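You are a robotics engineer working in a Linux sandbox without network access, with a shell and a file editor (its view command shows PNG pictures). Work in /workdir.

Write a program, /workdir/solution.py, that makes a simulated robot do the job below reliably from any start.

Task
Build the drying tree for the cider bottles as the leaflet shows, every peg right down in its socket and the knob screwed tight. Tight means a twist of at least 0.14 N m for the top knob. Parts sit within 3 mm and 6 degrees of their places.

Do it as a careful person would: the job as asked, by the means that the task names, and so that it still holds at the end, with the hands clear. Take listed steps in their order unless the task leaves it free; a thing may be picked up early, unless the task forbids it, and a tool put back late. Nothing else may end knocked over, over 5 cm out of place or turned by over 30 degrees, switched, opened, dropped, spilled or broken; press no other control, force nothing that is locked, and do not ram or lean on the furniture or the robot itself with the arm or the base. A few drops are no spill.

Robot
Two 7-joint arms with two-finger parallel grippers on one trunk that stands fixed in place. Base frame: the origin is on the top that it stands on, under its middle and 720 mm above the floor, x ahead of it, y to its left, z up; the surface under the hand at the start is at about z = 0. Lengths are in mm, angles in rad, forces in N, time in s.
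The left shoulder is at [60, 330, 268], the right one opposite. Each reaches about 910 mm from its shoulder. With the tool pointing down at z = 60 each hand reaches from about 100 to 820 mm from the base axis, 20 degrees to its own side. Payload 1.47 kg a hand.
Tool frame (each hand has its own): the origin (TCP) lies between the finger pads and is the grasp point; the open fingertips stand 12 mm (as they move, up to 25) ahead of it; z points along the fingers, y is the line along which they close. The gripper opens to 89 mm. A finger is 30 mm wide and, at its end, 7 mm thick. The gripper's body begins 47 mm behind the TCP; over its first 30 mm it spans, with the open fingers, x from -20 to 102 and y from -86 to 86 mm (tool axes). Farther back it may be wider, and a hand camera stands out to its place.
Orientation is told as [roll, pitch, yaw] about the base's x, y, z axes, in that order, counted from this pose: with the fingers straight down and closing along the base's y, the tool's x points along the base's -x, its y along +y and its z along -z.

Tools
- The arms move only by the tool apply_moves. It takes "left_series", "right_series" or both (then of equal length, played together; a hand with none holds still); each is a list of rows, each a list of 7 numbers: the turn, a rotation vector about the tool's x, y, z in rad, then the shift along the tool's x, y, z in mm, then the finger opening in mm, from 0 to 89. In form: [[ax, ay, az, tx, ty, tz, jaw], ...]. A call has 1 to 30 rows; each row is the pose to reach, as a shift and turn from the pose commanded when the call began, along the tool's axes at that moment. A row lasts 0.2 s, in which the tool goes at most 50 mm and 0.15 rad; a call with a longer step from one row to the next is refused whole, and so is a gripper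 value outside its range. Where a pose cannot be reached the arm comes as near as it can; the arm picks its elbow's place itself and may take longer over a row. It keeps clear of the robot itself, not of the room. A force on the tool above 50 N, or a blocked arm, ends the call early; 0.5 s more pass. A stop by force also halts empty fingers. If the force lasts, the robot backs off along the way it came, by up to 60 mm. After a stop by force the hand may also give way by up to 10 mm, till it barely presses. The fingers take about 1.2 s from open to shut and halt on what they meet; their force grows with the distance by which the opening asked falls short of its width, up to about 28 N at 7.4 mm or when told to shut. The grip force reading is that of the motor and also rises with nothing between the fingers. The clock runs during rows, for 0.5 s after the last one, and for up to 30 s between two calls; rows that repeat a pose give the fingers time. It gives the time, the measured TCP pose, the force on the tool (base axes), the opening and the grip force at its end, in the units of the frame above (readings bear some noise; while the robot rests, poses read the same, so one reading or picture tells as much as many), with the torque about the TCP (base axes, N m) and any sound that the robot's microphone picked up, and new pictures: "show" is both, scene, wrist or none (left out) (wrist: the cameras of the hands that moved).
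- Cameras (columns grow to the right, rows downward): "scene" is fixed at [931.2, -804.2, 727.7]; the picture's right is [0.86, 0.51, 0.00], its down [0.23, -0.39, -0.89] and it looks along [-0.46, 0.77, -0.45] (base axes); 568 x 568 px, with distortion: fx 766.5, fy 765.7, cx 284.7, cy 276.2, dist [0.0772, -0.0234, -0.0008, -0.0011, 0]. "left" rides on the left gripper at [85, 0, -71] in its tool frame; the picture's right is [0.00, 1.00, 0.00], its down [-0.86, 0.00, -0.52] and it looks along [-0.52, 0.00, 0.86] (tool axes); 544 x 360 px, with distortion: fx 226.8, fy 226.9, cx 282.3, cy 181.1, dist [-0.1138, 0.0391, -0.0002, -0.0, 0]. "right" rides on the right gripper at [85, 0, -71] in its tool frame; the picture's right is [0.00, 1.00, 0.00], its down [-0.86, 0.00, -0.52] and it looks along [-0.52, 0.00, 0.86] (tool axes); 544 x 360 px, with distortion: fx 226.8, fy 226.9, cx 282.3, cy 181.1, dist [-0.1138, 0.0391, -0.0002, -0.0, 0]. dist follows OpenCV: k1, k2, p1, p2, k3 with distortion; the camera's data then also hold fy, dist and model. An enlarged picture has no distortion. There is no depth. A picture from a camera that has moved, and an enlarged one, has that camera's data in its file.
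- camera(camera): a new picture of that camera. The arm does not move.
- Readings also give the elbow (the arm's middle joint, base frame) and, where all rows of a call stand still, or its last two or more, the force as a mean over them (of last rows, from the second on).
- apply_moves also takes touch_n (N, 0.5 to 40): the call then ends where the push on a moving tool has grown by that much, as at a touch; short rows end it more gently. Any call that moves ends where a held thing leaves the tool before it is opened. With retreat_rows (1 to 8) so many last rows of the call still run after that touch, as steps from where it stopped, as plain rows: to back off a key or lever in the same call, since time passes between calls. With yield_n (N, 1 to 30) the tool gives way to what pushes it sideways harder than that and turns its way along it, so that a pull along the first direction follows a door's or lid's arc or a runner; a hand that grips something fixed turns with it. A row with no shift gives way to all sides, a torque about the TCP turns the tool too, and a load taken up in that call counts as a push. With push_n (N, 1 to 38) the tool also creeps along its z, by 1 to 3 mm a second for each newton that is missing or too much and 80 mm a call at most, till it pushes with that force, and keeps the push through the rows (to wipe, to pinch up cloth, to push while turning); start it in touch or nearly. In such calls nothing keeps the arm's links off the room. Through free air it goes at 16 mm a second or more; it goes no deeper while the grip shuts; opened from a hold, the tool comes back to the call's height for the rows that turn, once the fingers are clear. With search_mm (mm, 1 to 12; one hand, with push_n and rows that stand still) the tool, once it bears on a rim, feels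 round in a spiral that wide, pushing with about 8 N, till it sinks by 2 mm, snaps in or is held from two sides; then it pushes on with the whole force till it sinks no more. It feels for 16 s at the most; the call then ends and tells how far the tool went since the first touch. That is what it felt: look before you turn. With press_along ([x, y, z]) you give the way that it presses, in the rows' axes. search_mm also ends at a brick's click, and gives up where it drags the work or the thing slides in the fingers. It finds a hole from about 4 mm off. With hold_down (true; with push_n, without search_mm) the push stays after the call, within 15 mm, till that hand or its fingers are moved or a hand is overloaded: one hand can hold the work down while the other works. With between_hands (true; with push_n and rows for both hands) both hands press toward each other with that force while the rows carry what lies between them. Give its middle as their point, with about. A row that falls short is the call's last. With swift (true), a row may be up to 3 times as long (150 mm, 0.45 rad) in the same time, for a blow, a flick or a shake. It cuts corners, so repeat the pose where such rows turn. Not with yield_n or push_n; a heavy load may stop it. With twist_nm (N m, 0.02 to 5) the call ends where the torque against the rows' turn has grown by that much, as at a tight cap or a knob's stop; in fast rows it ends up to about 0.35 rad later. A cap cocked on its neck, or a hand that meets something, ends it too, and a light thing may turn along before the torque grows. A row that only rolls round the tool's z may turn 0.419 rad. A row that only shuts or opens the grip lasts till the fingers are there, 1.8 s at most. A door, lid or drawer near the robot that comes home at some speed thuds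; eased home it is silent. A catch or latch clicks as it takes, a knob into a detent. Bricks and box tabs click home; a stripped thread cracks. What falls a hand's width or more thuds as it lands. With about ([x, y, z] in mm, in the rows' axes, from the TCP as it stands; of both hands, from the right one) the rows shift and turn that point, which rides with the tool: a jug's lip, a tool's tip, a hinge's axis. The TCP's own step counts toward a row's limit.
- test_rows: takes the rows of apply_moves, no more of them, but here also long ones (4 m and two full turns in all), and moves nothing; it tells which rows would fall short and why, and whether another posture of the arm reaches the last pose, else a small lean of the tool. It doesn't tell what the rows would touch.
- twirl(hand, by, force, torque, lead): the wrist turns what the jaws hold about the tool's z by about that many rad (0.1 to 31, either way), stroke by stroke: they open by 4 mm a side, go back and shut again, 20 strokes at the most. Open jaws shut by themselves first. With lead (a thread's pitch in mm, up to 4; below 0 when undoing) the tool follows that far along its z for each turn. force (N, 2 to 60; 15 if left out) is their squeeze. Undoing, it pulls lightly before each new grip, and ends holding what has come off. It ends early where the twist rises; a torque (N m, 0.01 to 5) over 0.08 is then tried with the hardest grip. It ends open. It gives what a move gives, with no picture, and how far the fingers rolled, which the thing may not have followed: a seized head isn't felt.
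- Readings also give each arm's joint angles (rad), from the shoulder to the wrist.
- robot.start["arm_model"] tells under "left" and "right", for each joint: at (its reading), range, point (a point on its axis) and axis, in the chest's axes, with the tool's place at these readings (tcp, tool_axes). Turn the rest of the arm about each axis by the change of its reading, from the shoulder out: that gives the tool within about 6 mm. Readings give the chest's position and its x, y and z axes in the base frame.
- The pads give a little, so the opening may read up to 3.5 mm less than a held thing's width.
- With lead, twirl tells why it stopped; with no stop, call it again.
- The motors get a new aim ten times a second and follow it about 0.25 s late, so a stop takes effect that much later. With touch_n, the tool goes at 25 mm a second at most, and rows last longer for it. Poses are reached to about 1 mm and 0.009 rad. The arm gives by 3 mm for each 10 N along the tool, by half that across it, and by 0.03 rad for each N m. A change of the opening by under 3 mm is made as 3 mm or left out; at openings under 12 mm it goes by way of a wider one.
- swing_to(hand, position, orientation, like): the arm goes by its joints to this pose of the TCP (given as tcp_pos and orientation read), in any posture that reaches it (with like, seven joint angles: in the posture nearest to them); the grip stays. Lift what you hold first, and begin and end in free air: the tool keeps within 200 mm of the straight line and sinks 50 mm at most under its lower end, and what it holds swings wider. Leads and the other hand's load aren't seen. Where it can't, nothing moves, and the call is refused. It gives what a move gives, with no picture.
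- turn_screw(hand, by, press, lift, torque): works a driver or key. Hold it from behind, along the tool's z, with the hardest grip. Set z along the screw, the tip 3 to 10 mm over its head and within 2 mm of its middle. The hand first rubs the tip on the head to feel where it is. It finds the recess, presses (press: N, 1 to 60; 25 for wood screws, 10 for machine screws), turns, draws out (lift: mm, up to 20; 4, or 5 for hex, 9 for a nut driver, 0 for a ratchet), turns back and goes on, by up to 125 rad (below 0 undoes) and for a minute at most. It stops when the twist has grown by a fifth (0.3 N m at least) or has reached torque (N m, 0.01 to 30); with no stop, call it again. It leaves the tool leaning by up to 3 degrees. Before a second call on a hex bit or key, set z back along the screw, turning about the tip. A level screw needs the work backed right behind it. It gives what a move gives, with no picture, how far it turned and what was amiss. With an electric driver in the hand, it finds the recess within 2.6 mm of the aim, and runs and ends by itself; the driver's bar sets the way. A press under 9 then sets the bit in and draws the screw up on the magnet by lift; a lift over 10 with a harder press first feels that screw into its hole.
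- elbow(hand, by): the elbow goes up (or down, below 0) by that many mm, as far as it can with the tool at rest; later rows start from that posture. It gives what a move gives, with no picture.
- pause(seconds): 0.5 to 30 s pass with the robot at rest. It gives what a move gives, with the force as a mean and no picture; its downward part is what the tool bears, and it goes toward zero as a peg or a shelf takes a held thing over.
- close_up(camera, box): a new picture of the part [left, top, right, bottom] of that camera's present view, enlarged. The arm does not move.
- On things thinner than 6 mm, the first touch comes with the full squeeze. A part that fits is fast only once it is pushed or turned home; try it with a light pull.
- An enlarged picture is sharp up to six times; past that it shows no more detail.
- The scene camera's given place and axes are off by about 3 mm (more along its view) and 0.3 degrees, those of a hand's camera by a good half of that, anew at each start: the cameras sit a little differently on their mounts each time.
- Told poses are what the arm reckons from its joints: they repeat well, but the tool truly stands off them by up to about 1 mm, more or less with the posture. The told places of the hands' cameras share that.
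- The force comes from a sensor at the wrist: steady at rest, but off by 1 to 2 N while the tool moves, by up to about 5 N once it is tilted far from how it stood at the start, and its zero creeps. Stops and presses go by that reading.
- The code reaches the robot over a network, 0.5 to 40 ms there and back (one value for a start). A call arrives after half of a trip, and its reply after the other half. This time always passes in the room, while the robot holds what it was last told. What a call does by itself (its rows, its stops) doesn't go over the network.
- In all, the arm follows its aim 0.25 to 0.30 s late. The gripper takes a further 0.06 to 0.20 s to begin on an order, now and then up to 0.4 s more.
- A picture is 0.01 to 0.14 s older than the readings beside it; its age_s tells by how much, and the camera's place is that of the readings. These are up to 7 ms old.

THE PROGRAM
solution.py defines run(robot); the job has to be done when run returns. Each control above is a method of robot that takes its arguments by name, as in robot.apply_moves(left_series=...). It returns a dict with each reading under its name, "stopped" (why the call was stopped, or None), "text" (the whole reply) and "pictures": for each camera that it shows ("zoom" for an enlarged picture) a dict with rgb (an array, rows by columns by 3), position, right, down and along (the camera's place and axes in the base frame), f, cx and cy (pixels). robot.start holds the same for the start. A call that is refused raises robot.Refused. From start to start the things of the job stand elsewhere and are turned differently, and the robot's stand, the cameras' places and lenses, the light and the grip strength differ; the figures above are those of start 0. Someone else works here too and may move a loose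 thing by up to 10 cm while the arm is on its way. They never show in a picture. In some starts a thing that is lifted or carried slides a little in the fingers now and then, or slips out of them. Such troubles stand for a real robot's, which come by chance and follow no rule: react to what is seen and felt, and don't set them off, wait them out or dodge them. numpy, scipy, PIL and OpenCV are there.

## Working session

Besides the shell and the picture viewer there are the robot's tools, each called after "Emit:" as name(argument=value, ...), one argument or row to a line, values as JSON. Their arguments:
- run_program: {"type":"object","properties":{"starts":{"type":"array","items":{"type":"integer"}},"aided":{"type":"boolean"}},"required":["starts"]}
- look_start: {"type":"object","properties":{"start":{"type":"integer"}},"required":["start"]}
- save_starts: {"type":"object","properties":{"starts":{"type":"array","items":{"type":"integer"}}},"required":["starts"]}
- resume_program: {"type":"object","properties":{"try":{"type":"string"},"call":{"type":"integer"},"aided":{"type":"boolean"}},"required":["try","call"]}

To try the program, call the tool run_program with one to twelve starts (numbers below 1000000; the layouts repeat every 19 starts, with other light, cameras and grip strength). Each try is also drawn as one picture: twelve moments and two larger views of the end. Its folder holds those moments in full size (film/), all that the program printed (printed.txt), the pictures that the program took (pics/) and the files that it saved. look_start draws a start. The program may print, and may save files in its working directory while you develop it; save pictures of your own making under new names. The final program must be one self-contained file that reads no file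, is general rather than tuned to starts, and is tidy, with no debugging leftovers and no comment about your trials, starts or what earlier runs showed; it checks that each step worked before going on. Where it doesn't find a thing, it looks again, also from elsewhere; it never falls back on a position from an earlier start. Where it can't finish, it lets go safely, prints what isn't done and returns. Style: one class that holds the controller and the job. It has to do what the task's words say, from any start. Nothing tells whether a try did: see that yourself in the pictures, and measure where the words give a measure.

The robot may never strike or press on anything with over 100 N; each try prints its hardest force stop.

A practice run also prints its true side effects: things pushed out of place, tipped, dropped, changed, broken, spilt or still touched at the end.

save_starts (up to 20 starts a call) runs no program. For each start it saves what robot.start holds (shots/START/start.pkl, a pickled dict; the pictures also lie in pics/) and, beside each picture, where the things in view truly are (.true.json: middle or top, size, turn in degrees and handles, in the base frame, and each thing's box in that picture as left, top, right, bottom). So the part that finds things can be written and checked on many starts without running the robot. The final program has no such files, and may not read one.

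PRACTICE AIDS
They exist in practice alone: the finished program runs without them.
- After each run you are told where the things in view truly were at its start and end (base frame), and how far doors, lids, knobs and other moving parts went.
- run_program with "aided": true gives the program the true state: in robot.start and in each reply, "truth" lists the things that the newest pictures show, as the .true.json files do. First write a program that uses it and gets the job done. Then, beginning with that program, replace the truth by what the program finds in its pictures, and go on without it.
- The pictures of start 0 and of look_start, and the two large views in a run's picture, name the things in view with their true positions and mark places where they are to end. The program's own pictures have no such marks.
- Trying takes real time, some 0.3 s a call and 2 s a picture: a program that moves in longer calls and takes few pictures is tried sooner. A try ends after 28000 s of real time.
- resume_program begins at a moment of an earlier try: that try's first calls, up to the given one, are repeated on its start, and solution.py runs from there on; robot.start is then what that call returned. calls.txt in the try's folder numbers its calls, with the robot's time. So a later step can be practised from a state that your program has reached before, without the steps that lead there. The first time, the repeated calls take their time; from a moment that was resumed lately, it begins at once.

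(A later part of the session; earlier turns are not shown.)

```bash
cd /workdir; cat src/e_see.py
```

```text
    # ------------------------------------------------------------------ seeing

    def view(self, camera, picture):
        axes = Rotation.from_matrix([picture["right"], picture["down"], picture["along"]]).as_matrix().T
        view = dict(camera=camera, f=np.array([picture["f"], picture.get("fy", picture["f"])]),
                    c=np.array([picture["cx"], picture["cy"]]), dist=picture.get("dist", (0, 0)),
                    image=cv2.GaussianBlur(picture["rgb"].astype(np.float32) / 255, (0, 0), 0.7))
        return seen_from(view, frame(picture["position"], axes) @ self.mount[camera])

    def wide(self, camera, name=None):
        view = self.view(camera, self.call("camera", camera=camera)["pictures"][camera])
        return dict(self.screened(view, name), table=table_colour(view))

    def zoom(self, hand, names, margin=15.0, form=None):
        """An enlarged picture of the parts, with a margin round them."""
        lens, tool = self.lens[hand]
        points = np.vstack([place(self.where(name), (form or shape_of(name))["edges"][:, 0]) for name in names])
        points = (points[:, None] + margin * np.vstack([np.eye(3), -np.eye(3)])).reshape(-1, 3)
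        size = np.array(lens["image"].shape[1::-1])
        pixels = np.clip(project(lens, place(tool @ inverse(self.pose(hand)), points)), 0, size)
        half = np.maximum(np.ptp(pixels, axis=0) / 2, size / 10)
        middle = np.clip((pixels.min(0) + pixels.max(0)) / 2, half, size - half)
        corners = np.clip([middle - half, middle + half], 0, size).astype(int)
        return self.view(hand, self.call("close_up", camera=hand, box=corners.ravel().tolist())["pictures"]["zoom"])

    def screened(self, view, name):
        """The view with the solids that may hide a part in it: the other parts, the fingers and the other arm."""
        solids = self.capsules("solids", [name])
        for hand in HANDS:
            if hand != view["camera"]:
                solids += [(p - 0.8 * r * Z, p + 0.8 * r * Z, r) for p, _, r in self.balls(hand)]
                continue
            half = self.state[hand + "_grip_width"] / 2
            tip = 25 - 13 * (half / 44.5) ** 2
            solids += placed(self.pose(hand), [rod for side in (-1, 1) for rod in (
                *(((x, side * (half + 5), tip - 40), (x, side * (half + 5), tip + 1), 6.5) for x in (-10, 0, 10)),
                *(((x, side * (half + 12), tip - 60), (x, side * (half + 10), tip - 6), 7) for x in (-9, 9)),
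                ((0, side * (half + 22), tip - 32), (0, side * 45, -65), 19))])
        return dict(view, screens=solids)

    def standing(self, name):
        """A part's pose, set upright at the height of what it stands on."""
        pose = self.where(name)
        height = {"dish": HUB_TOP, "red": HUB_TOP + TIER_H, "green": HUB_TOP + 2 * TIER_H}.get(self.parts[name][0], 0)
        return upright((*pose[:2, 3], height), yaw_of(pose))

    def measure(self, view, name, span=14.0, form=None):
        """Looks for a standing part within span of where it is thought to be and notes its pose."""
        form, pose, view = form or shape_of(name), self.standing(name), self.screened(view, name)
        step = max(1.5, span / 8)
        steps = np.arange(-span, span + 0.1, step)
        play = form["period"] / 2 if form["period"] <= SIXTH else span / 90
        heights = (0,) if view["camera"] in self.calibrated else np.linspace(-9, 9, 7)
        shifts = lattice(steps, steps, heights).reshape(-1, 3)
        found = best_pose(view, form, turned_copies(form, pose, step, play), step, shifts)
        sway = 0.003 if self.parts[name][0] == "table" else 0.008
        found, share = fit([view], form, found, found, (5, 5, 2, sway, sway, 0.1), step)
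        if share < (0.65 if name == "knob" else 0.5):  # grain in a dark corner can pass for half of a knob
            return False
        self.note(name, rolled(found, wrap(yaw_of(found) - yaw_of(pose), form["period"] or np.pi)
                               + yaw_of(pose) - yaw_of(found)))
        if self.parts[name][0] == "table":
            self.ground[name] = found
        return True

    def measure_lean(self, view, peg):
        """Notes how a peg leans in its rack."""
        pose = self.where(self.parts[peg][0]) @ frame(RACK_HOLES[PEGS.index(peg) % 6])
        found = fit_peg(self.screened(view, peg), pose)
        self.note(peg, pose if found is None else found)

    def measure_load(self, view, hand):
        """Notes how the held part sits: it may have slid or turned between the pads. Says whether it was made out."""
        name, = self.on(hand)
        form, pose, view = shape_of(name), self.where(name), self.screened(view, name)
        anchor = self.pose(hand) @ frame(axes=turn(-Y * grip_tilt(inverse(self.parts[name][1]))))
        slides = lattice((-1.5, 0, 1.5), np.arange(-2, 3), np.arange(0, 38, 1.5)).reshape(-1, 3) @ anchor[:3, :3].T
        slid = best_pose(view, form, turned_copies(form, pose, 2.0, form["period"] / 2), 1.5, slides)
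        (pose, share), (slid, its_share) = (
            fit([view], form, guess, anchor, (1, 1, 2, 0.008, 0.012, 0.1), 2.0) for guess in (pose, slid))
        if its_share > share + (0.1 if name in PEGS else 0.03):  # a peg's outline changes little as it slides
            pose, share = slid, its_share
        if share > 0.55:
            self.note(name, pose)
        return share > 0.55

    def sits(self, hand, peg):
        """Looks whether a peg is in its socket."""
        view = self.zoom(hand, [peg, self.parts[peg][0]], 8)
        self.measure(view, self.parts[peg][0], 4.5)
        return fit_peg(self.screened(view, peg), self.where(peg)) is not None

    def spot(self, hand):
        """Looks for the missing parts in all that a hand's camera sees."""
        view = self.wide(hand)
        for name in list(self.missing):
            if any(self.confirm(hand, name, pose) for pose in self.candidates(view, name)):
                self.missing.remove(name)

    def candidates(self, view, name):
        """The best places at which a view suggests a missing part is; those near where it was come first.

        The robot, the other parts and what lies out of reach are left out.
        """
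        taken = [self.where(other) for other in self.on("table")
                 if other not in self.missing and (kind_of(other) == kind_of(name) or not self.upset)]
        robot = [solid for solid in view["screens"] if solid[0][2] > 150] + MAST
        poses = [pose for pose in likely_places(view, kind_of(name))
                 if all(distance(pose, other) > 60 for other in taken)
                 and any(distance(pose, frame(arm["point"][0])) < REACH for arm in self.arms.values())
                 and not hidden(place(pose, [Z * 25]), view["eye"], robot)[0]]
        return sorted(poses, key=lambda pose: distance(pose, self.where(name)) > 400)[:3]

    def confirm(self, hand, name, pose):
        """Takes a closer look for a missing part at about this pose. Says whether it is there."""
        last = self.where(name)
        turned = wrap(yaw_of(pose) - yaw_of(last), np.pi) if kind_of(name) == "rack" else 0.0
        self.note(name, upright(pose[:3, 3], yaw_of(last) + turned))
        found = self.circle(name) if self.upset and name in FALLEN else self.measure(
            self.zoom(hand, [name], 25), name, 24)
        if not found:
            self.note(name, last)
        return found

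    def circle(self, name):
        """Looks from all sides for a part that may lie anyhow about where it is noted. Says whether it is there."""
        near, middle = self.where(name)[:3, 3], SHAPES[name]["body"].mean(0)
        if any(other == name and np.linalg.norm(near - point) < 80 for other, point in self.circled):
            return False
        self.circled.append((name, near))
        hand, wides, views = None, [], []
        try:
            while len(wides) < 3:
                hand = self.hover(near, self.lookout(near), hand, wides)
                self.set_jaw(hand, 89)
                wides.append(self.wide(hand, name))
            near = densest_point(wides, name, near)
            if near is None:
                return False
            self.note(name, frame(near - middle))
            while len(views) < 3:
                self.hover(near, self.lookout(near), hand, views)
                views.append(dict(self.screened(self.zoom(hand, [name], 40), name), table=wides[0]["table"]))
        except RuntimeError:
            return False
        pose, share = fit_fallen(views, name, near, self.dice)
        if share < 0.57:
            return False
        self.note(name, pose)
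        self.fallen.discard(name)
        base, seat = SEATS[name]
        if tilt_of(pose) < 0.2 and distance(pose, self.where(base) @ seat) < 4 + STUD_H * (name == "knob"):
            self.note(name, pose, base)
        elif not (tilt_of(pose) < 0.2 and pose[2, 3] < 4 and self.measure(views[-1], name, 8)):
            self.fallen.add(name)
            self.ground["fallen " + name] = pose @ frame(middle)
        return True

    def lookout(self, point):
        """The height from which to look for a fallen part, which may have come to rest on top of the tree."""
        over_tree = np.linalg.norm((point - self.where("dish")[:3, 3])[:2]) < 80
        return LOOKOUT + 120 * (over_tree and self.lowest("green") == "dish")

    def hover(self, point, height, hand=None, views=()):
        """Brings a hand's camera over a point, or to its side where that is out of reach or has given a view.

        Returns which hand that is.
        """
        hand = hand or ("left" if point[1] > 0 else "right")
        offsets = [(back, side, roll) for back, side in VANTAGES for roll in ROLLS]
        courses = [[frame((*point[:2], height), turn(Z * roll) @ DOWN) @ frame((back, side, 0))]
                   for back, side, roll in offsets]
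        lens, tool = self.lens[hand]
        eyes = np.array([place(pose @ inverse(tool), lens["eye"]) for pose, in courses])
        repeats = sum(np.maximum(0, 220 - np.linalg.norm(eyes - view["eye"], axis=1)) for view in views)
        aside = np.array([np.hypot(back + 50, side) for back, side, _ in offsets])
        self.approach(hand, courses, extra=aside / 60 + repeats / 15)
        return hand

    def find(self, hands=HANDS):
        """Looks for the missing parts: where they fell, from where the hands are, by the scene camera and all over."""
        self.circled = []
        for name in self.fallen.intersection(self.missing):
            if self.confirm(hands[0], name, self.where(name)):
                self.missing.remove(name)
        for hand in hands:
            if self.missing:
                self.spot(hand)
        if not self.missing:
            return
        scene = self.wide("scene")
        hints = [self.where(name) for name in self.missing if name in self.ground]
        hints += [pose for name in self.missing for pose in self.candidates(scene, name)[:1]]
        for point in [hint[:3, 3] for hint in hints] + SURVEY:
            try:
                self.spot(self.hover(point, LOOKOUT))
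            except RuntimeError:
                continue
            if not self.missing:
                return
        self.upset = True
        raise RuntimeError("not found: " + ", ".join(self.missing))

    def sight(self, hand, name):
        """Measures a part, or the rack that it stands in, from where the hand is. Says whether it was there."""
        holder = self.parts[name][0]
        if kind_of(holder) != "rack":
            return self.measure(self.zoom(hand, [name]), name)
        view = self.zoom(hand, [name, holder], 8)
        if not self.measure(view, holder):
            return False
        self.measure_lean(view, name)
        return True

    def overlook(self, hand, name):
        """Measures a part from above. Says whether it was there."""
        stack = [other for other in self.parts if self.lowest(other) == self.lowest(name)]
        height = max(place(self.where(other), Z * 130)[2] for other in stack)
        self.hover(self.where(name)[:3, 3], height + (150 if self.on(hand) else 100), hand)
        return self.sight(hand, name) and (name != "dish" or self.read_hub(hand))

    def inspect(self, hand, name):
        """Measures a part from above, searching for it if it has been moved."""
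        for _ in range(3):
            if self.lowest(name) in self.missing:
                self.find([hand])
            if self.overlook(hand, name):
                return
            self.missing.append(self.lowest(name))
        raise RuntimeError(f"can't make out the {name}")

    def read_hub(self, hand):
        """Measures how the dish's spigot is turned."""
        dish = self.where("dish")
        if not self.measure(self.zoom(hand, ["dish"], 8, SHAPES["hub"]), "dish", 4.5, SHAPES["hub"]):
            return False
        self.note("dish", rolled(dish, yaw_of(self.where("dish")) - yaw_of(dish)))
        return True

    def find_leaflet(self):
        """Looks for the leaflet with the scene camera; the arms' shoulders have to keep clear of it."""
        pose = None if self.leaflet else fit_leaflet(self.wide("scene"), self.bench())
        if pose is not None:
            self.leaflet = placed(pose, SHAPES["leaflet"]["hull"])
            self.parks = {hand: self.parking(hand) for hand in HANDS}

    def round_dish(self, hand):
        """Goes to the first of some poses over the dish, at several heights and rolls, and returns them."""
        stops, dish = ((240, 0), (240, 2.1), (135, 3.2), (135, 1.6), (135, 0)), self.where("dish")[:3, 3]
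        outward, offsets = unit((dish - self.arms[hand]["point"][0]) * (1, 1, 0)), (0, 40, 80, -60)
        courses = [[frame(dish + offset * outward + up * Z, turn(Z * (roll + by)) @ DOWN) for up, by in stops]
                   for offset in offsets for roll in ROLLS]
        return courses[self.approach(hand, courses, extra=np.repeat(np.abs(offsets), len(ROLLS)) / 15)]

    def calibrate(self, hand):
        """Finds the error of a hand camera's told pose from several views of the dish."""
        views, sightings = [], []
        for pose in self.round_dish(hand):
            self.move(hand, pose)
            view = self.zoom(hand, ["dish"], 12)
            if not self.measure(view, "dish", 17):
                self.lose("dish")
            views.append(self.screened(view, "dish"))
            sightings.append(self.where("dish"))
        mount, dish, share = fit_mount(views, SHAPES["dish"], sightings)
        if share < 0.5:
            raise RuntimeError(f"the {hand} camera's views of the dish disagree")
        self.note("dish", dish)
        self.mount[hand] = mount
        self.calibrated.add(hand)
```

```bash
cd /workdir; cat src/b_shapes.py
```

```text
# ---------------------------------------------------------------------- shapes
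# A shape has sharp edges (points and their directions), rods whose outlines show, solids that hide
# what lies behind them, a hull of capsules for the arms to avoid, and points inside and outside
# its coloured body. Its yaw repeats after the period.

def ring(radius, z, count, pose=np.eye(4)):
    angle = np.arange(count) * 2 * np.pi / count
    out = np.stack([np.cos(angle), np.sin(angle), 0 * angle], 1)
    return np.stack([place(pose, radius * out + z * Z), np.cross(Z, out) @ pose[:3, :3].T], 1)


def stroke(a, b, count):
    points = a + (np.arange(count)[:, None] + 0.5) / count * (b - a)
    return np.stack([points, np.tile(unit(b - a), (count, 1))], 1)


def loop(corners, count):
    corners = np.array(corners, float)
    return np.vstack([stroke(a, b, count) for a, b in zip(corners, np.roll(corners, -1, 0))])


def polygon(radius, z, sides, count):
    return loop(ring(radius, z, sides)[:, 0], count)


def hexagon(foot):
    """Edges of the hexagonal spigot that a tier sits on."""
    return [polygon(10.4, foot + HEX_H, 6, 4), polygon(12.7, foot + HEX_H - 3, 6, 4), polygon(12.7, foot, 6, 3)]


def shape(edges, rods=(), solids=(), hull=(), inside=(), outside=(), period=0.0):
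    edges = np.vstack(edges)
    body = np.vstack([end + ring(r, 0, 6, frame(axes=Rotation.align_vectors([np.subtract(b, a)], [Z])[0].as_matrix()))[:, 0]
                      for a, b, r in solids for end in np.linspace(a, b, 3)])
    return dict(edges=edges, rods=list(rods), solids=list(solids), hull=list(hull), period=period, body=body,
                inside=np.array(inside), outside=np.array(outside), size=np.linalg.norm(edges[:, 0, :2], axis=1).max())


def tier_shape(top_edges, top_r, top_h):
    mouths = [ahead(socket_seat(k), SOCKET_DEPTH) for k in range(6)]

    def sockets(start, end, radius):
        return [capsule for mouth in mouths for capsule in placed(mouth, [(Z * start, Z * end, radius)])]

    top = (Z * TIER_H, Z * (TIER_H + top_h - 3), top_r)
    return shape([ring(20, TIER_H, 20), ring(21, TIER_H - 1, 20), ring(21, 0.5, 24), *top_edges]
                 + [ring(r, 0, 16, mouth) for mouth in mouths for r in (9.8, 7.65)],
                 rods=[(Z * 45, Z * 112, 21), *sockets(-22, -1, 9.7)],
                 solids=[(Z, Z * (TIER_H - 1), 20.6), top, *sockets(-45, -0.3, 9.4)],
                 hull=[(Z * 21, Z * (TIER_H - 10), 22), top, *sockets(-30, -4, 11)],
                 inside=[*ring(14, 20, 4)[:, 0], *ring(14, 65, 4)[:, 0], *ring(14, 105, 4)[:, 0], *ring(30, 30, 6)[:, 0]],
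                 outside=ring(80, 30, 16)[:, 0], period=SIXTH)


def box(half_x, half_y, z):
    return [(half_x * i, half_y * j, z) for i, j in ((1, 1), (-1, 1), (-1, -1), (1, -1))]


def leaflet_shape():
    """The sheet on its stand, with the ovals of its drawings (across, up, half width, half height)."""
    sheet = frame(Z * 4, turn(Y * -np.pi / 6) @ np.array([Y, Z, X]).T)
    ovals = [(-150, 190, 45, 27), (-49, 171, 43, 26), (51, 168, 37, 23), (152, 167, 33, 21), (-49, 30, 28, 18),
             (51, 37, 41, 25), (152, 64, 45, 45)]
    rims = [np.array(box(210, 151, 0)) + 151 * Y] + [ring(1, 0, 16)[:, 0] * (a, b, 0) + (u, v, 0) for u, v, a, b in ovals]
    bars = placed(sheet, [((-210, up, -9), (210, up, -9), 8) for up in np.linspace(0, 302, 8)])
    return shape([loop(place(sheet, rim), 28 if len(rim) == 4 else 1) for rim in rims], solids=bars,
                 hull=[(a, b, 25) for a, b, _ in bars])


HUB_EDGES = [ring(21, HUB_TOP, 24), ring(33.9, 8, 32), ring(21, 22, 16)]
HUB_SOLIDS = [(Z, Z * (HUB_TOP - 0.3), 20.6), (Z * HUB_TOP, Z * (HUB_TOP + HEX_H - 3), 10.8)]
RIM = ring(123, 16, 12)[:, 0]
SHAPES = {
    "dish": shape([*HUB_EDGES, ring(110.3, 7.7, 64), ring(119.2, 25.5, 64)], solids=HUB_SOLIDS,
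                  hull=[(Z * 10, Z * 50, 22), *((a, b, 13) for a, b in zip(RIM, np.roll(RIM, 1, 0)))],
                  inside=[*ring(60, 24, 8)[:, 0], *ring(110, 24, 24)[:, 0]], outside=ring(135, 24, 24)[:, 0]),
    "hub": shape([*HUB_EDGES, *hexagon(HUB_TOP)], solids=HUB_SOLIDS, period=SIXTH),
    "red": tier_shape(hexagon(TIER_H), 10.8, HEX_H),
    "green": tier_shape([], 4.5, STUD_H + 3),
    "knob": shape([polygon(14, 36, 12, 3), polygon(19, 31, 12, 4), polygon(19, 17, 12, 4), ring(13, 0, 32),
                   ring(5.3, 0, 16)], rods=[(Z, Z * 12, 13), (Z * 17, Z * 31, 18.7)],
                  solids=[(Z * 17.3, Z * 30.7, 18), (Z * 0.3, Z * 35.7, 12.7)], hull=[(Z * 18, Z * 20, 21)],
                  inside=[*ring(12, 30, 8)[:, 0], Z * 30, Z * 15], outside=ring(42, 15, 12)[:, 0], period=SIXTH / 2),
    "rack": shape([loop(box(75, 48, RACK_TOP), 24), loop(box(75, 48, 0), 12)]
                  + [ring(7.3, RACK_TOP, 12, frame((x, y, 0))) for x, y, _ in RACK_HOLES],
                  solids=[((-74, y, 15), (74, y, 15), 14.5) for y in (-33, -11, 11, 33)],
                  hull=[((-64, y, 15), (64, y, 15), 17) for y in (-33, 0, 33)],
                  inside=lattice((-68, -26, 26, 68), (-41, 0, 41), (RACK_TOP,)).reshape(-1, 3),
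                  outside=loop(box(95, 68, 15), 6)[:, 0], period=np.pi),
    "peg": shape([ring(6, 2, 28), ring(PEG_END_R, PEG_L, 28)], rods=[(Z * 2, Z * (PEG_L - 2), 6)],
                 solids=[(Z * 2, Z * (PEG_L - 2), 5.8), (Z * 0.1, Z * (PEG_L - 0.1), 4.1)],
                 hull=[(Z * 5, Z * (PEG_L - 5), 6)]),
    "leaflet": leaflet_shape(),
}
# Colours against the table's, as logarithms: red over green, blue over green, lightness and its spread.
COLOURS = {"dish": (-0.32, 0.36, -0.4, 1.2), "red": (1.28, -0.08, -1.0, 1.2), "green": (-0.72, -0.45, -1.2, 1.2),
           "rack": (0.14, -0.28, 0.1, 0.5)}


def kind_of(name):
    return name.split()[0]


def shape_of(name):
    return SHAPES[kind_of(name)]


def outline(view, form, pose):
    """The edge points of a shape that can be seen in a view, and their directions."""
    local_eye, edges = place(inverse(pose), view["eye"]), [form["edges"]]
    for a, b, radius in form["rods"]:
        axis = unit(b - a)
        toward = local_eye - a - axis * ((local_eye - a) @ axis)
        near = min(radius / np.linalg.norm(toward), 0.99)
        for side in (-1, 1):
            out = radius * (near * unit(toward) + side * np.sqrt(1 - near ** 2) * np.cross(axis, unit(toward)))
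            edges.append(stroke(a + out, b + out, int(np.linalg.norm(b - a) / 6) + 1))
    edges = np.vstack(edges)
    points, directions = place(pose, edges[:, 0]), edges[:, 1] @ pose[:3, :3].T
    seen = ~hidden(points, view["eye"], view["screens"] + placed(pose, form["solids"]))
    return points[seen], directions[seen]


# ---------------------------------------------------------------------- pictures

CELL = 5.0
GROUND = lattice(np.arange(-100, 1000, CELL), np.arange(-1000, 1000, CELL), (0,))[:, :, 0]


def seen_from(view, pose):
    return dict(view, pose=pose, eye=pose[:3, 3])


def project(view, points):
    """Pixels of the points; those that lie outside the lens's field get pixels far off the picture."""
    local = (points - view["eye"]) @ view["pose"][:3, :3]
    flat = local[..., :2] / np.maximum(local[..., 2:], 1e-3)
    r2 = np.minimum((flat ** 2).sum(-1, keepdims=True), 4.0)
    return np.clip(flat * (1 + view["dist"][0] * r2 + view["dist"][1] * r2 ** 2) * view["f"] + view["c"], -1e4, 1e4)


def in_picture(view, pixels, margin=3):
    return ((pixels > margin) & (pixels < np.array(view["image"].shape[1::-1]) - 1 - margin)).all(-1)


def sample(image, pixels, border=cv2.BORDER_CONSTANT):
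    return cv2.remap(image, pixels.astype(np.float32), None, cv2.INTER_LINEAR, borderMode=border)


def pixel_normals(view, points, directions):
    pixels = project(view, points)
    along = unit(project(view, points + 0.1 * directions) - pixels)
    return pixels, along[:, ::-1] * (-1, 1)


def table_colour(view):
    pixels = project(view, GROUND[::4, ::4])
    return np.median(sample(view["image"], pixels)[in_picture(view, pixels)], 0)


def colour_match(view, kind, glint=5):
    """How well each pixel matches the colour of a kind of part, from 0 to 1. Glints so many pixels wide are filled."""
    tone = np.log((view["image"] + 0.05) / (view["table"] + 0.05))
    red, blue, light = tone[..., 0] - tone[..., 1], tone[..., 2] - tone[..., 1], tone.mean(2)
    if kind == "knob":
        match = np.clip(-2.5 * light - 0.8, 0, 1) * np.clip(2.5 - 7 * np.hypot(red, blue - 0.08), 0, 1)
    else:
        its_red, its_blue, its_light, spread = COLOURS[kind]
        strength = its_red ** 2 + its_blue ** 2
        along, across = (red * its_red + blue * its_blue) / strength, (red * its_blue - blue * its_red) / strength
        match = np.clip(2.5 * along - 3.5 * abs(across) - 0.5, 0, 1) * np.exp(-((light - its_light) / spread) ** 4)
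    return cv2.morphologyEx(match, cv2.MORPH_CLOSE, np.ones((glint, glint)))


def likely_places(view, kind):
    """Poses on the table, best first, at which the picture has a patch of a part's colour and size."""
    form, match = SHAPES[kind], colour_match(view, kind)
    points = np.vstack([form["inside"], form["outside"]])
    weights = np.r_[np.full(len(form["inside"]), 1 / len(form["inside"])),
                    np.full(len(form["outside"]), -1 / len(form["outside"]))]
    layers = {z: sample(match, project(view, GROUND + z * Z)) for z in set(points[:, 2])}
    yaws = np.arange(0, np.pi, np.pi / 18) if form["period"] > SIXTH else [0.0]
    scores = np.array([cv2.blur(sum(
        weight * np.roll(layers[z], (-round(x / CELL), -round(y / CELL)), (0, 1))
        for weight, (x, y, _), z in zip(weights, points @ turn(Z * yaw).T, points[:, 2])), (3, 3)) for yaw in yaws])
    while scores.max() > 0.42:
        k, i, j = np.unravel_index(scores.argmax(), scores.shape)
        yield upright(GROUND[i, j], yaws[k])
        scores[:, np.linalg.norm(GROUND - GROUND[i, j], axis=2) < 40 + form["size"]] = 0


def edge_maps(view, slack):
    """For eight directions: how strong an edge lies within slack pixels of each pixel."""
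    tone = np.sqrt(view["image"] + 0.01)
    dx, dy = cv2.Sobel(tone, -1, 1, 0) / 8, cv2.Sobel(tone, -1, 0, 1) / 8
    xx, xy, yy = (dx * dx).sum(2), (dx * dy).sum(2), (dy * dy).sum(2)
    across = [np.sqrt(np.maximum(xx * c * c + 2 * xy * c * s + yy * s * s, 0)).astype(np.float32)
              for c, s in ring(1, 0, 16)[:8, 0, :2]]
    near = cv2.getStructuringElement(cv2.MORPH_ELLIPSE, (2 * int(slack) + 1,) * 2)
    edges = [np.maximum(across[k] - 1.5 * across[k - 4], 0) for k in range(8)]
    return np.array([cv2.GaussianBlur(cv2.dilate(e / (e + 0.012), near), (0, 0), 0.5 + slack / 2) for e in edges])


def best_pose(view, form, poses, step, shifts=np.zeros((1, 3))):
    """Of the poses, each with all the shifts, the one whose outline lies on the strongest edges."""
    maps = edge_maps(view, 0.5 * step * pixels_per_mm(view, poses[0]))
    best, best_score = poses[0], 0.0
    for pose in poses:
        points, directions = outline(view, form, pose)
        pixels, normals = pixel_normals(view, points, directions)
        bins = np.round(np.arctan2(normals[:, 1], normals[:, 0]) * 8 / np.pi).astype(int) % 8
        pixels = project(view, points + shifts[:, None])
        column, row = np.moveaxis(np.round(np.clip(pixels, 0, np.array(maps.shape[:0:-1]) - 1)).astype(int), 2, 0)
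        scores = (maps[bins, row, column] * in_picture(view, pixels)).sum(1) / (len(points) + 10)
        if scores.max() > best_score:
            best, best_score = shifted(pose, shifts[scores.argmax()]), scores.max()
    return best


def turned_copies(form, pose, step, play):
    """The pose rolled by up to play either way, in turns that move the shape's rim by about a step."""
    count = 2 * int(np.ceil(play * form["size"] / step / 1.5)) + 1
    return [rolled(pose, angle) for angle in np.linspace(-play, play, count)]


def pixels_per_mm(view, pose):
    return view["f"][0] / np.linalg.norm(place(pose, Z * 40) - view["eye"])


def edge_offsets(view, pixels, normals, reach):
    """How far along its normal each pixel is from the nearest clear edge, or NaN."""
    offsets = np.arange(-reach - 1, reach + 1.1, 0.5)
    across = pixels[:, None] + normals[:, None] * offsets[:, None]
    profile = sum(sample(view["image"], across + aside * normals[:, None, ::-1] * (1, -1), cv2.BORDER_REPLICATE)
                  for aside in (-1.5, 0, 1.5)) / 3
    slope = np.linalg.norm(profile[:, 2:] - profile[:, :-2], axis=2)
    before, here, after = slope[:, :-2], slope[:, 1:-1], slope[:, 2:]
    clear = (here >= before) & (here > after) & (here > 0.024 * np.sqrt(profile[:, 2:-2].mean(2) + 0.01))
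    worth = clear * np.sqrt(here) * np.exp(-(offsets[2:-2] / reach) ** 2)
    peak = offsets[2:-2] + 0.25 * (before - after) / np.minimum(before - 2 * here + after, -1e-9)
    return np.where(worth.max(1) > 0, peak[np.arange(len(pixels)), worth.argmax(1)], np.nan)


def edge_equations(view, form, pose, anchors, reach):
    """Compares an outline with the picture's edges.

    Returns how far each point is from an edge, its weight, and how it moves for a shift and a turn
    about the axes of each anchor.
    """
    points, directions = outline(view, form, pose)
    pixels, normals = pixel_normals(view, points, directions)
    shown = in_picture(view, pixels)
    points, pixels, normals = points[shown], pixels[shown], normals[shown]
    offsets = np.nan_to_num(edge_offsets(view, pixels, normals, reach), nan=1e3) if shown.any() else np.zeros(0)
    ways = [way for anchor in anchors for way in (
        *anchor[:3, :3].T, *(np.cross(axis, points - anchor[:3, 3]) for axis in anchor[:3, :3].T))]
    jacobian = np.array([((project(view, points + 1e-3 * way) - pixels) * normals).sum(1) / 1e-3 for way in ways])
    return offsets, (1 + (3 * offsets / reach) ** 2) ** -2, jacobian


def refined(move, spread, offsets, weights, jacobian):
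    """One step of least squares for a move that is expected to be about as small as the spread."""
    stiffness, weighted = np.array(spread, float) ** -2, jacobian * weights
    return move + np.linalg.solve(weighted @ jacobian.T + np.diag(stiffness), weighted @ offsets - stiffness * move)


def share_on_edges(offsets):
    return (abs(offsets) < 1.2).sum() / max(len(offsets) + 5, 40)


def fit(views, form, pose, anchor, spread, step):
    """Moves a pose about the anchor till its outline lies on the edges. Also returns the share of it that does."""
    move, first = np.zeros(6), max(3.0, 1.5 * step * pixels_per_mm(views[0], pose))
    for reach in [*np.geomspace(first, 2.5, 6), 2.5, 2.5]:
        moved = anchor @ nudge(move) @ inverse(anchor) @ pose
        offsets, weights, jacobian = map(np.hstack, zip(*(
            edge_equations(view, form, moved, [anchor], reach) for view in views)))
        move = refined(move, spread, offsets, weights, jacobian)
    return moved, share_on_edges(offsets)


def fit_peg(view, pose):
    """Pose of a peg that may lean in its hole, or None if it can't be made out."""
    form, pivot = SHAPES["peg"], ahead(pose, 12)
    leans = lattice(*[np.linspace(-0.1, 0.1, 9)] * 2, (0,)).reshape(-1, 3)
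    for poses in ([pose], [pivot @ frame(axes=turn(lean)) @ frame(Z * -12) for lean in leans]):
        guess = best_pose(view, form, poses, 2.0)
        found, share = fit([view], form, guess, ahead(guess, 12), (0.5, 0.5, 0.3, 0.02, 0.02, 1e-3), 2.0)
        if share > 0.45:
            return found
    return None


def fit_leaflet(view, bench):
    """Pose of the leaflet, which stands behind the bench's y axis and faces along its x, or None."""
    form, shifts = SHAPES["leaflet"], lattice(np.arange(-150, 151, 10), np.arange(-70, 71, 10), (0,)).reshape(-1, 3)
    poses = [bench @ upright((-190, y, 0), yaw) for y in range(-450, 451, 150) for yaw in np.linspace(-0.45, 0.45, 19)]
    pose = best_pose(view, form, poses, 10.0, shifts @ bench[:3, :3].T)
    ray = unit(place(pose, Z * 130) - view["eye"])
    starts = [rolled(shifted(pose, ray * mm), yaw) for mm in range(-60, 61, 30) for yaw in (-0.03, 0, 0.03)]
    pose, share = max((fit([view], form, start, start, (10, 10, 4, 0.003, 0.003, 0.05), 8.0) for start in starts),
                      key=lambda found: found[1])
    return upright((*pose[:2, 3], 0), yaw_of(pose)) if share > 0.6 else None


def fit_mount(views, form, sightings):
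    """The error of a camera's told pose, from views of one part on the table and where each of them puts it.

    Also returns the part's pose, and the share of its outline that is on edges in the worst view.
    """
    rows = np.vstack([np.hstack([view["pose"][:3, :3], np.eye(3)[:, :2]]) for view in views])
    shifts = np.linalg.lstsq(rows, np.hstack([seen[:3, 3] for seen in sightings]), rcond=None)[0]
    pose, move = upright((*shifts[3:], 0), yaw_of(sightings[0])), np.r_[shifts[:3], np.zeros(9)]
    spread = (2, 2, 3, 0.004, 0.004, 0.004, 9, 9, 0.4, 0.002, 0.002, 1e-4)
    for reach in [*np.geomspace(7, 2.5, 6), 2.5, 2.5]:
        mount, moved = inverse(nudge(move[:6])), pose @ nudge(move[6:])
        offsets, weights, jacobians = zip(*(
            edge_equations(seen_from(view, view["pose"] @ mount), form, moved, [view["pose"], pose], reach)
            for view in views))
        move = refined(move, spread, np.hstack(offsets), np.hstack(weights) / 4, np.hstack(jacobians))
    return mount, moved, min(map(share_on_edges, offsets))


def densest_point(views, kind, near):
    """The point around another, at any height, where the views agree most on a patch of a part's colour, or None."""
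    across, score = np.arange(-140, 141, 10), 0
    points = near * (1, 1, 0) + lattice(across, across, np.arange(15, 310, 12)).reshape(-1, 3)
    for view in views:
        match, size = colour_match(view, kind), int(1.3 * SHAPES[kind]["size"] * pixels_per_mm(view, frame(near))) + 1
        patches = cv2.blur(match, (size, size)) - 0.7 * cv2.blur(match, (4 * size, 4 * size))
        score += sample(patches, project(view, points[None]))[0] * ~hidden(points, view["eye"], view["screens"])
    return points[score.argmax()] if score.max() > 0.25 * len(views) else None


def colour_guesses(views, kind, near, dice):
    """Poses near a point that have wandered till the part's body lies within its colour in all the views."""
    body = SHAPES[kind]["body"]
    middle, size = body.mean(0), np.ptp(body[:, 2])

    def softened(view, mm):
        scale = pixels_per_mm(view, frame(near))
        return cv2.blur(colour_match(view, kind, int(6 * scale) + 1), (int(mm * scale) + 1,) * 2)

    def worth(at, axes):
        points = np.einsum("nij,kj->nki", axes, body - middle) + at[:, None]
        inside = sum(sample(match, project(view, points)).mean(1) for view, match in zip(views, matches))
        return inside + 0.03 * np.minimum(points[..., 2].min(1), 0)

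    at, axes = near + dice.normal(size=(300, 3)) * 20, turn(dice.normal(size=(300, 3)) * 3)
    for stride, keep in ((0.4, 300), (0.2, 250), (0.1, 200), (0.05, 150), (0.025, 100)):
        matches = [softened(view, stride * size) for view in views]
        best = np.argsort(-worth(at, axes))[:keep]
        at, axes, score = at[best], axes[best], worth(at[best], axes[best])
        for _ in range(30):
            moves = dice.normal(size=(keep, 6)) * stride * dice.uniform(0.2, 1, (keep, 1))
            new_at, new_axes = at + 0.6 * size * moves[:, :3], turn(2 * moves[:, 3:]) @ axes
            new_score = worth(new_at, new_axes)
            better = new_score > score
            at[better], axes[better], score[better] = new_at[better], new_axes[better], new_score[better]
    return [frame(point - its_axes @ middle, its_axes) for point, its_axes in zip(at, axes)]


def fit_fallen(views, kind, near, dice):
    """Pose of a part that lies anyhow near a point, and the share of its outline that is on edges."""
    form, fits = SHAPES[kind], [(pose, 0.0) for pose in colour_guesses(views, kind, near, dice)]
    for keep in (100, 25, 10, 5, 3, 2):
        fits = sorted((fit(views, form, pose, pose @ frame(form["body"].mean(0)), (4, 4, 4, 0.2, 0.2, 0.2), 3.0)
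                       for pose, _ in fits[:keep]), key=lambda found: -found[1])
    return fits[0]
```

```bash
cd /workdir; ls runs | tail -12; ls runs/038_*167* | head -30; cat dev/simlib.py; cat dev/t_pick.py; cat dev/res.py
```

```text
034_start158
035_start153
036_start154
037_start158
038_start159
038_start160
038_start161
038_start162
038_start163
038_start164
038_start166
038_start167
calls.txt
fall01_red.jpg
fall01_red.pkl
fall02_green.jpg
fall02_green.pkl
fall03_green.jpg
fall03_green.pkl
fall04_green.jpg
fall04_green.pkl
fall05_green.jpg
fall05_green.pkl
fall06_green.jpg
fall06_green.pkl
fall07_green.jpg
fall07_green.pkl
fall08_green.jpg
fall08_green.pkl
fall09_green.jpg
fall09_green.pkl
fall10_green.jpg
fall10_green.pkl
fall11_green.jpg
fall11_green.pkl
fall12_green.jpg
fall12_green.pkl
fall13_green.jpg
fall13_green.pkl
fall14_green.jpg
fall14_green.pkl
fall15_green.jpg
exec(open('/workdir/dev/t_plan.py').read().split('for i in map')[0])
def from_state(run,start,n,cls=S):
    j=mk(start%19,cls); j.notes=[]; j.n=j.sw=0; j.__dict__.update(pickle.load(open(f'/workdir/runs/{run}_start{start}/state{n:03d}.pkl','rb'))); return j
def park(j,h):
    w=j.at_work; j.at_work=h; j.make_way(h,[]); j.at_work=w
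exec(open('/workdir/dev/simlib.py').read())
import re
class T(S):
    def grasp(s,h,n,p): s.w=s.width; s.notes.append(f'grip w{s.width} at {p.round()} tool-tilt {np.degrees(np.pi-tilt_of(s.pose(h))):.0f} rel {np.degrees(np.pi-tilt_of(inverse(s.where(n))@s.pose(h))):.0f}'); BottleTree.grasp(s,h,n,p)
    def find(s,*a):
        for n in list(s.missing):
            s.missing.remove(n); t=tilt_of(s.where(n)); s.notes.append(f'down tilt {np.degrees(t):.0f} at {s.where(n)[:3,3].round()}')
            if t<0.1: s.fallen.discard(n)
for f in sorted(glob.glob('runs/03[134]_*/log.txt')):
    run,start=re.match(r'runs/(\d+)_start(\d+)',f).groups(); seen=set()
    if sys.argv[1:] and start not in sys.argv[1:]: continue
    for m in re.finditer(r'^(\d+) t=\S+ pick_up (\w+)',open(f).read(),re.M):
        if m[2] in seen: continue
        seen.add(m[2]); j=from_state(run,int(start),int(m[1]),T); j.layout=int(start)%19
        if not j.leaflet: j.find_leaflet()
        for h in HANDS: j.setq(h,j.parks[h][0])
        base,seat=SEATS[m[2]]; t0=time.time()
        try: j.take(m[2],j.where(base)@seat); r='ok'
        except RuntimeError as e: r=e
        print(run,start,m[2],r,'%.0fs'%(time.time()-t0),' | '.join(j.notes),flush=True)
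class S(D):
    keep = False
    def put_pegs(s, tier): pass
    def centre_tiers(s): pass
    def tighten(s, hand): raise Halt('knob on the stud')
    def get_ready(s): pass
    def put_tier(s, name):
        if s.parts[name][0] != SEATS[name][0]: D.put_tier(s, name)
def run(robot):
    import glob
    t = robot.start['t']; here = np.array(robot.start['left_tcp_pos'])
    for run, n, when in TARGETS:
        if abs(when - t) < 1.5: break
    else: print('no target', t); return
    j = S(robot, f'{run}/state{n:03d}.pkl')
    try: j.build()
    except Halt as e: print('HALT', e)
    print(run, 'calls', j.n, 't', j.state['t'])
TARGETS = [('034_start153', 95, 131.3), ('034_start154', 110, 158.2), ('034_start158', 99, 135.4)]
```

```bash
cd /workdir; cat dev/dbg.py; cat dev/dropy.py; cat dev/full.py; cat dev/build.sh dev/sk.sh
```

```text
import pickle, time, os
LOG = open('log.txt', 'w')
np.set_printoptions(suppress=True, precision=2, linewidth=220)
def log(*a): print(*a, file=LOG, flush=True)
TRUE = {'dish': 'drip dish', 'red': 'red tier', 'green': 'green tier', 'knob': 'top knob', 'peg': 'bottle peg'}
KEYS = ('width', 'opening', 'jaw', 'parks', 'leaflet', 'calibrated', 'mount', 'missing', 'parts', 'ground', 'at_work', 'proud', 'way_out', 'shunned', 'upset', 'fallen', 'circled')
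class Halt(Exception): pass
class D(BottleTree):
    n = 0; views = 0; keep = True; halt_on_slip = False
    def __init__(s, robot, state=None):
        if 'left' not in robot.start['pictures'] or 'right' not in robot.start['pictures']:
            robot.start['pictures'] = {h: robot.camera(camera=h)['pictures'][h] for h in HANDS}
        BottleTree.__init__(s, robot)
        if state: s.calibrated = set(HANDS); s.__dict__.update(pickle.load(open('/workdir/runs/' + state, 'rb')))
    def dump(s): pickle.dump({k: getattr(s, k) for k in KEYS if hasattr(s, k)}, open(f'state{s.n:03d}.pkl', 'wb'))
    def call(s, control, **a):
        s.n += 1
        try: r = BottleTree.call(s, control, **a)
        except s.robot.Refused as e: log(s.n, 'REFUSED', control, str(e)[:300]); s.n -= 0; raise
        h = a.get('hand') or ('left' if 'left_series' in a else 'right')
        if control not in ('camera', 'close_up'):
            extra = [l.replace('the force on the tool changed by as much as was asked', 'TOUCH').split('; the commanded pose')[0] for l in r['text'].split('\n') if l and not l.startswith(('left', 'right', 'chest', 't:'))]
            log(f'  {s.n}', r['t'], control[:5], h[0], {k: v for k, v in a.items() if 'series' not in k and k not in ('hand', 'like', 'orientation', 'position', 'press_along', 'lead', 'force', 'torque')} or '',
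                r[h + '_tcp_pos'], r[h + '_orientation'], 'F', r[h + '_contact_force'], 'w', r[h + '_grip_width'], r[h + '_grasp_force'], str(extra)[:400] if extra else '',
                *((s.joints(h), r['stopped']) if control == 'twirl' else (s.joints(h),) if control == 'swing_to' or extra else ()))
        return r
    def truth(s): return [(t['name'], t['centre'], t['yaw'], t['tilt']) for t in s.state.get('truth') or []]
    def err(s, name):
        k = kind_of(name); T = [t for t in s.state.get('truth') or [] if t['name'] == TRUE.get(k)]
        if not T: return ''
        mid = {'dish': 35, 'red': 67.5, 'green': 62.5, 'knob': 18, 'peg': 60}[k]; p = s.where(name); c = place(p, Z * mid)
        t = min(T, key=lambda t: np.linalg.norm(c - t['centre']))
        y = '' if k == 'peg' else '%.1f' % np.degrees(wrap(yaw_of(p) - np.radians(t['yaw'] + 30 * (k == 'dish')), SIXTH / (1 + (k == 'knob'))))
        return f"err {c - t['centre']} yaw {y} tilt {np.degrees(tilt_of(p)):.1f}/{t['tilt']}"
    def save(s, view, name, form=None):
        if not s.keep: return
        s.views += 1
        im = (view['image'] * 255).astype(np.uint8); im = cv2.resize(im, None, fx=2, fy=2, interpolation=cv2.INTER_CUBIC)
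        pts = outline(s.screened(view, name), form or shape_of(name), s.where(name))[0]
        for u in project(view, pts): cv2.circle(im, tuple(int(x) for x in np.round((u + .5) * 2 - .5)), 1, (255, 255, 0), -1)
        cv2.imwrite(f'v{s.n:03d}_{name.replace(" ", "")}.jpg', im[..., ::-1], [cv2.IMWRITE_JPEG_QUALITY, 80])
    def case(s, view, name, kind):
        v = dict(view, image=cv2.imencode('.png', np.round(view['image'] * 255).astype(np.uint8))[1])
        pickle.dump(dict(view=v, name=name, state={k: x for k, x in s.state.items() if k not in ('pictures', 'text', 'arm_model')}, **{k: getattr(s, k) for k in KEYS if hasattr(s, k)}, arms=s.arms), open(f'case{s.n:03d}_{kind}.pkl', 'wb'))
    def measure(s, view, name, span=14.0, form=None):
        old = s.where(name); ok = BottleTree.measure(s, view, name, span, form); p = s.where(name)
        if not ok: s.case(view, name, 'miss')
        log(f'  {s.n} measure', name, ok, 'share %.2f' % SHARES[-1], p[:3, 3], 'yaw %.1f' % np.degrees(yaw_of(p)), 'moved', p[:3, 3] - old[:3, 3], s.err(name)); s.save(view, name, form); return ok
    def measure_lean(s, view, peg):
        r = BottleTree.measure_lean(s, view, peg); log(f'  {s.n} lean', peg, 'share %.2f' % SHARES[-1], s.err(peg)); s.save(view, peg); return r
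    def measure_load(s, view, hand):
        name = s.on(hand)[0]; s.case(view, name, 'load'); old = s.parts[name][1]; ok = BottleTree.measure_load(s, view, hand); d = s.parts[name][1] @ inverse(old)
        log(f'  {s.n} load', name, ok, 'shares', np.array(SHARES[-2:]), 'slid', d[:3, 3], np.degrees(Rotation.from_matrix(d[:3, :3]).as_rotvec()), s.err(name)); s.save(view, name); return ok
    def sits(s, hand, peg):
        r = BottleTree.sits(s, hand, peg); log(f'  {s.n} sits', r, 'share %.2f' % SHARES[-1], s.err(peg))
        if not r: s.case(s.last_zoom, peg, 'out')
        return r
    def zoom(s, *a, **k): s.last_zoom = BottleTree.zoom(s, *a, **k); return s.last_zoom
    def travel(s, hand, courses, joints, cost):
        i = BottleTree.travel(s, hand, courses, joints, cost); log('  travel', hand, 'cost %.1f' % cost[i], 'posture off', abs(s.joints(hand) - joints[i, 0]).max().round(2)); return i
    def check_load(s, hand):
        held = s.on(hand); parts = dict(s.parts)
        try: BottleTree.check_load(s, hand)
        except RuntimeError as e:
            log(s.n, 'SLIP', e, s.state['text'][-300:]); after, s.parts = s.parts, parts; s.dump(); s.parts = after
            if s.halt_on_slip:
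                s.call('pause', seconds=2)
                for c in ('scene', *HANDS): s.call('camera', camera=c); log('  truth', c, s.truth())
                raise Halt(f'{e} at call {s.n - 4}')
            raise
SHARES = []
_fit = fit
def fit(*a):
    r = _fit(*a); SHARES.append(r[1]); return r
_fl = fit_leaflet
def fit_leaflet(view, bench):
    p = _fl(view, bench); log('  leaflet share %.2f' % max(SHARES[-15:]), None if p is None else (p[:3, 3], np.degrees(yaw_of(p)))); return p
_dp = densest_point
def densest_point(views, kind, near):
    p = _dp(views, kind, near); log('  densest', kind, near, p); return p
_ff = fit_fallen; NF = [0]
def fit_fallen(views, kind, near, dice):
    p, share = _ff(views, kind, near, dice); NF[0] += 1; log('  fit_fallen', NF[0], kind, near, 'share %.2f' % share, p[:3, 3], 'tilt %.0f' % np.degrees(tilt_of(p))); ims = []
    for v in views:
        im = (v['image'] * 255).astype(np.uint8)
        for u in project(v, outline(v, SHAPES[kind], p)[0]): cv2.circle(im, tuple(int(x) for x in np.round(u)), 1, (255, 255, 0), -1)
        ims.append(cv2.resize(im, (544, 360)))
    cv2.imwrite(f'fall{NF[0]:02d}_{kind}.jpg', np.hstack(ims)[..., ::-1])
    pickle.dump(dict(views=[dict(v, image=cv2.imencode('.png', np.round(v['image'] * 255).astype(np.uint8))[1]) for v in views], kind=kind, near=near, pose=p, share=share), open(f'fall{NF[0]:02d}_{kind}.pkl', 'wb'))
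    return p, share
def _wrap(name):
    f = getattr(BottleTree, name)
    def g(s, *a, **k):
        if name == 'find' and not s.missing: return
        log(f'{s.n} t={s.state["t"]} {name}', *[x for x in a if not isinstance(x, np.ndarray) and not isinstance(x, list)])
        if name in ('put_tier', 'put_peg', 'put_knob', 'centre_tiers', 'press_home', 'pick_up', 'find', 'set_down'): s.dump()
        try: r = f(s, *a, **k)
        except RuntimeError as e: log(f'{s.n} FAIL in {name}:', e); raise
        if name == 'calibrate': log('mount', s.mount[a[0]][:3, 3], 1e3 * Rotation.from_matrix(s.mount[a[0]][:3, :3]).as_rotvec())
        if name == 'circle': log('  circle', r, s.where(a[0])[:3, 3], s.err(a[0]), s.fallen)
        if name == 'push_down': log('  short %.1f' % r)
        if name == 'centre_tiers': log('  twists', np.degrees([s.twist_of('red'), s.twist_of('green')]), s.truth()[:3])
        return r
    setattr(D, name, g)
for _n in 'circle pick_up take find calibrate inspect put_tier put_peg put_knob fetch bring push_down release set_down press_home tighten centre_tiers back_out'.split(): _wrap(_n)
class S(D):
    keep = False; pegs = False; todo = ('red', 'green', 'knob')
    def let_fall(s, hand, name, when):
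        if s.plan.get(name) != when: return
        del s.plan[name]; log('DROP', name, when, s.where(name)[:3, 3]); s.drops.append(f'{name}@{when}')
        BottleTree.set_jaw(s, hand, 89); BottleTree.set_jaw(s, hand, 0); s.check_load(hand)
    def bring(s, hand, name, base, seats):
        s.let_fall(hand, name, 'lift')
        if s.plan.get(name) == 'high':
            s.line(hand, shifted(s.pose(hand), s.rng.uniform(30, 80) * Z)); s.let_fall(hand, name, 'high')
        if s.plan.get(name) == 'way':
            top, goal = s.where(name)[:3, 3], poised(name, s.where(base) @ seats[0])[:3, 3]; at = top + s.rng.uniform(0.2, 0.7) * (goal - top) + 20 * Z
            try: s.approach(hand, [[upright(at, r) @ inverse(s.parts[name][1])] for r in ROLLS], name)
            except RuntimeError: pass
            s.way_out = None; s.let_fall(hand, name, 'way')
        return D.bring(s, hand, name, base, seats)
    def measure_load(s, view, hand):
        s.let_fall(hand, s.on(hand)[0], 'poised'); return D.measure_load(s, view, hand)
    def put_pegs(s, tier):
        if s.pegs and tier == 'red': D.put_pegs(s, tier)
    def free_sockets(s, tier): return D.free_sockets(s, tier)
    def centre_tiers(s): pass
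    lost = 0
    def find(s, *a):
        try: return D.find(s, *a)
        except RuntimeError as e:
            s.lost += 1
            if s.lost > 1: raise Halt(str(e))
            raise
    def tighten(s, hand):
        if 'knob@poised' in s.drops: return D.tighten(s, hand)
        raise Halt('knob on the stud')
def run(robot):
    j = S(robot); j.drops = []; j.rng = np.random.default_rng(int(1e3 * robot.start['pictures']['scene']['f']))
    j.plan = {n: j.rng.choice(['high', 'poised', 'poised'] if n == 'knob' else ['lift', 'high', 'way', 'poised']) for n in j.todo}; t0 = time.process_time()
    try: j.build()
    except Halt as e: print('HALT', e)
    print(j.drops, 'calls', j.n, 't', j.state['t'], 'cpu %.0f' % (time.process_time() - t0))
def run(robot):
    j = D(robot); t0 = time.process_time()
    try: j.build()
    except Halt as e: print('HALT', e)
    print('calls', j.n, 't', j.state['t'], 'cpu %.0f' % (time.process_time() - t0))
#!/bin/bash
# build.sh [dbg]  -> solution.py
cd /workdir
if [ -n "$1" ]; then cat src/{a_head,b_shapes,c_class,c_kin,d_move,e_see,f_job}.py dev/dbg.py dev/$1.py > solution.py
else cat src/{a_head,b_shapes,c_class,c_kin,d_move,e_see,f_job,z_run}.py > solution.py; fi
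python -m py_compile solution.py && wc -l solution.py
#!/bin/bash
# skeleton of a log: sk.sh RUN [from] [to]
grep -v -E '^  [0-9]+ [0-9.]+ (apply|swing)|^  travel' /workdir/runs/$1/log.txt | cut -c1-${4:-190} | sed -n "${2:-1},${3:-400}p"
```

```bash
cd /workdir; cat dev/t_plan.py; grep -E 'set_down|pick_up|travel' runs/038_start167/log.txt | sed -n '1,200p' | grep -E -A1 'set_down|pick_up' | grep -v '^--' | head -30
```

```text
exec(open('dev/lib.py').read())
class S(BottleTree):
    notes=None
    def setq(s,h,q):
        T=s.tool_at(h,q)[0]; s.state[h+'_joint angles']=q; s.state[h+'_tcp_pos']=T[:3,3]; s.state[h+'_orientation']=Rotation.from_matrix(T[:3,:3]@DOWN).as_euler('xyz')
    def call(s,c,**a):
        s.n+=1
        if c=='swing_to':
            h=a['hand']; C,r=s.hull(h,np.linspace(s.joints(h),a['like'],12)); s.near=min(getattr(s,'near',99),(gap_to_capsules(C,s.leaflet)-r)[:,6:].min())
        if c=='swing_to': s.setq(a['hand'],np.array(a['like'])); s.sw+=1
        if c=='apply_moves':
            h='left' if 'left_series' in a else 'right'; P=s.pose(h); q=s.joints(h)[None]
            r=np.array(a[h+'_series'][-1]); q,ok=s.solve(h,(P@frame(r[3:6],turn(r[:3])))[None],q,15); s.setq(h,q[0])
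            s.state[h+'_grip_width']=r[6] if r[6] else s.w; s.state[h+'_grasp_force']=25
        return dict(s.state,stopped=None,text='torque asked')
    def screened(s,v,n): return v
    def zoom(s,*a,**k): return dict(axes=np.eye(3))
    def measure(s,*a,**k): return True
    measure_load=measure_lean=measure
    def sits(s,h,p): return True
    def find_leaflet(s): p=pickle.load(open(f'/workdir/tmp/leaf{s.layout}.pkl','rb')); s.leaflet=placed(upright((*p[:2,3],0),yaw_of(p)),SHAPES['leaflet']['hull']); s.parks={h:s.parking(h) for h in HANDS}
    def calibrate(s,hand):
        for pose in s.round_dish(hand): s.move(hand,pose)
        s.calibrated.add(hand)
    def fetch(s,n,h,t): s.w=GRIPS[kind_of(n)][1]; s.notes.append(f'{h[0].upper()}{n.replace("peg ","")}'+(f'/{t}' if t else '')); BottleTree.fetch(s,n,h,t)
    def push_down(s,h,seat,grip,push):
        s.move(h,seat@grip)
        if push==28 and abs(grip_tilt(grip))>0.1: s.notes.append('p%.1f'%grip_tilt(grip))
        return 1.2 if push==16 else 0
    def travel(s,h,courses,joints,cost):
        try: i=BottleTree.travel(s,h,courses,joints,cost)
        except RuntimeError:
            k=cost.argmin(); o=HANDS[h=='left']; print('travel',s.notes,h,np.sort(cost)[:3],joints[k,0],courses[k][0][:3,3],s.clearance(h,np.vstack([s.joints(h),joints[k]])),s.joints(o),s.postures(h,courses,(s.on(h)+[None])[0],alone=True)[1].min()); raise
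        if cost[i]>10: s.notes.append(f'[{cost[i]:.0f}]')
        return i
    def twist_of(s,t): return 0.05
for i in map(int,sys.argv[1:]):
    j=mk(i,S); j.layout=i; j.near=99; j.notes=[]; j.n=j.sw=0; P=true_poses(truth_of(i))
    if len(P)<6: P=true_poses(pickle.load(open(f'tmp/truth{i}.pkl','rb')))
    for n,p in P.items(): j.note(n,p); j.ground[n]=p
    j.missing=[]; t0=time.time()
    j.build()
    print(i,'%.0fs'%(time.time()-t0),j.n,j.sw,'leaf %.0f'%j.near,' '.join(j.notes),flush=True)
107 t=169.6 pick_up green
  travel left cost 53.5 posture off 0.03
114 t=202.6 set_down left green
  travel left cost 100.6 posture off 0.04
134 t=232.0 pick_up green
  travel left cost 53.4 posture off 0.0
141 t=264.1 set_down left green
  travel left cost 100.6 posture off 0.01
161 t=293.9 pick_up green
  travel left cost 53.4 posture off 0.01
168 t=323.6 set_down left green
  travel left cost 100.6 posture off 0.01
188 t=353.9 pick_up green
  travel left cost 53.5 posture off 0.01
195 t=386.2 set_down left green
  travel left cost 100.4 posture off 0.01
215 t=415.7 pick_up green
  travel left cost 53.4 posture off 0.01
222 t=449.6 set_down left green
  travel left cost 100.7 posture off 0.01
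242 t=476.3 pick_up green
  travel left cost 53.7 posture off 0.01
250 t=510.2 set_down left green
  travel left cost 100.8 posture off 0.0
270 t=539.4 pick_up green
  travel left cost 53.4 posture off 0.01
277 t=572.2 set_down left green
  travel left cost 100.6 posture off 0.01
297 t=605.2 pick_up green
  travel left cost 53.5 posture off 0.01
```

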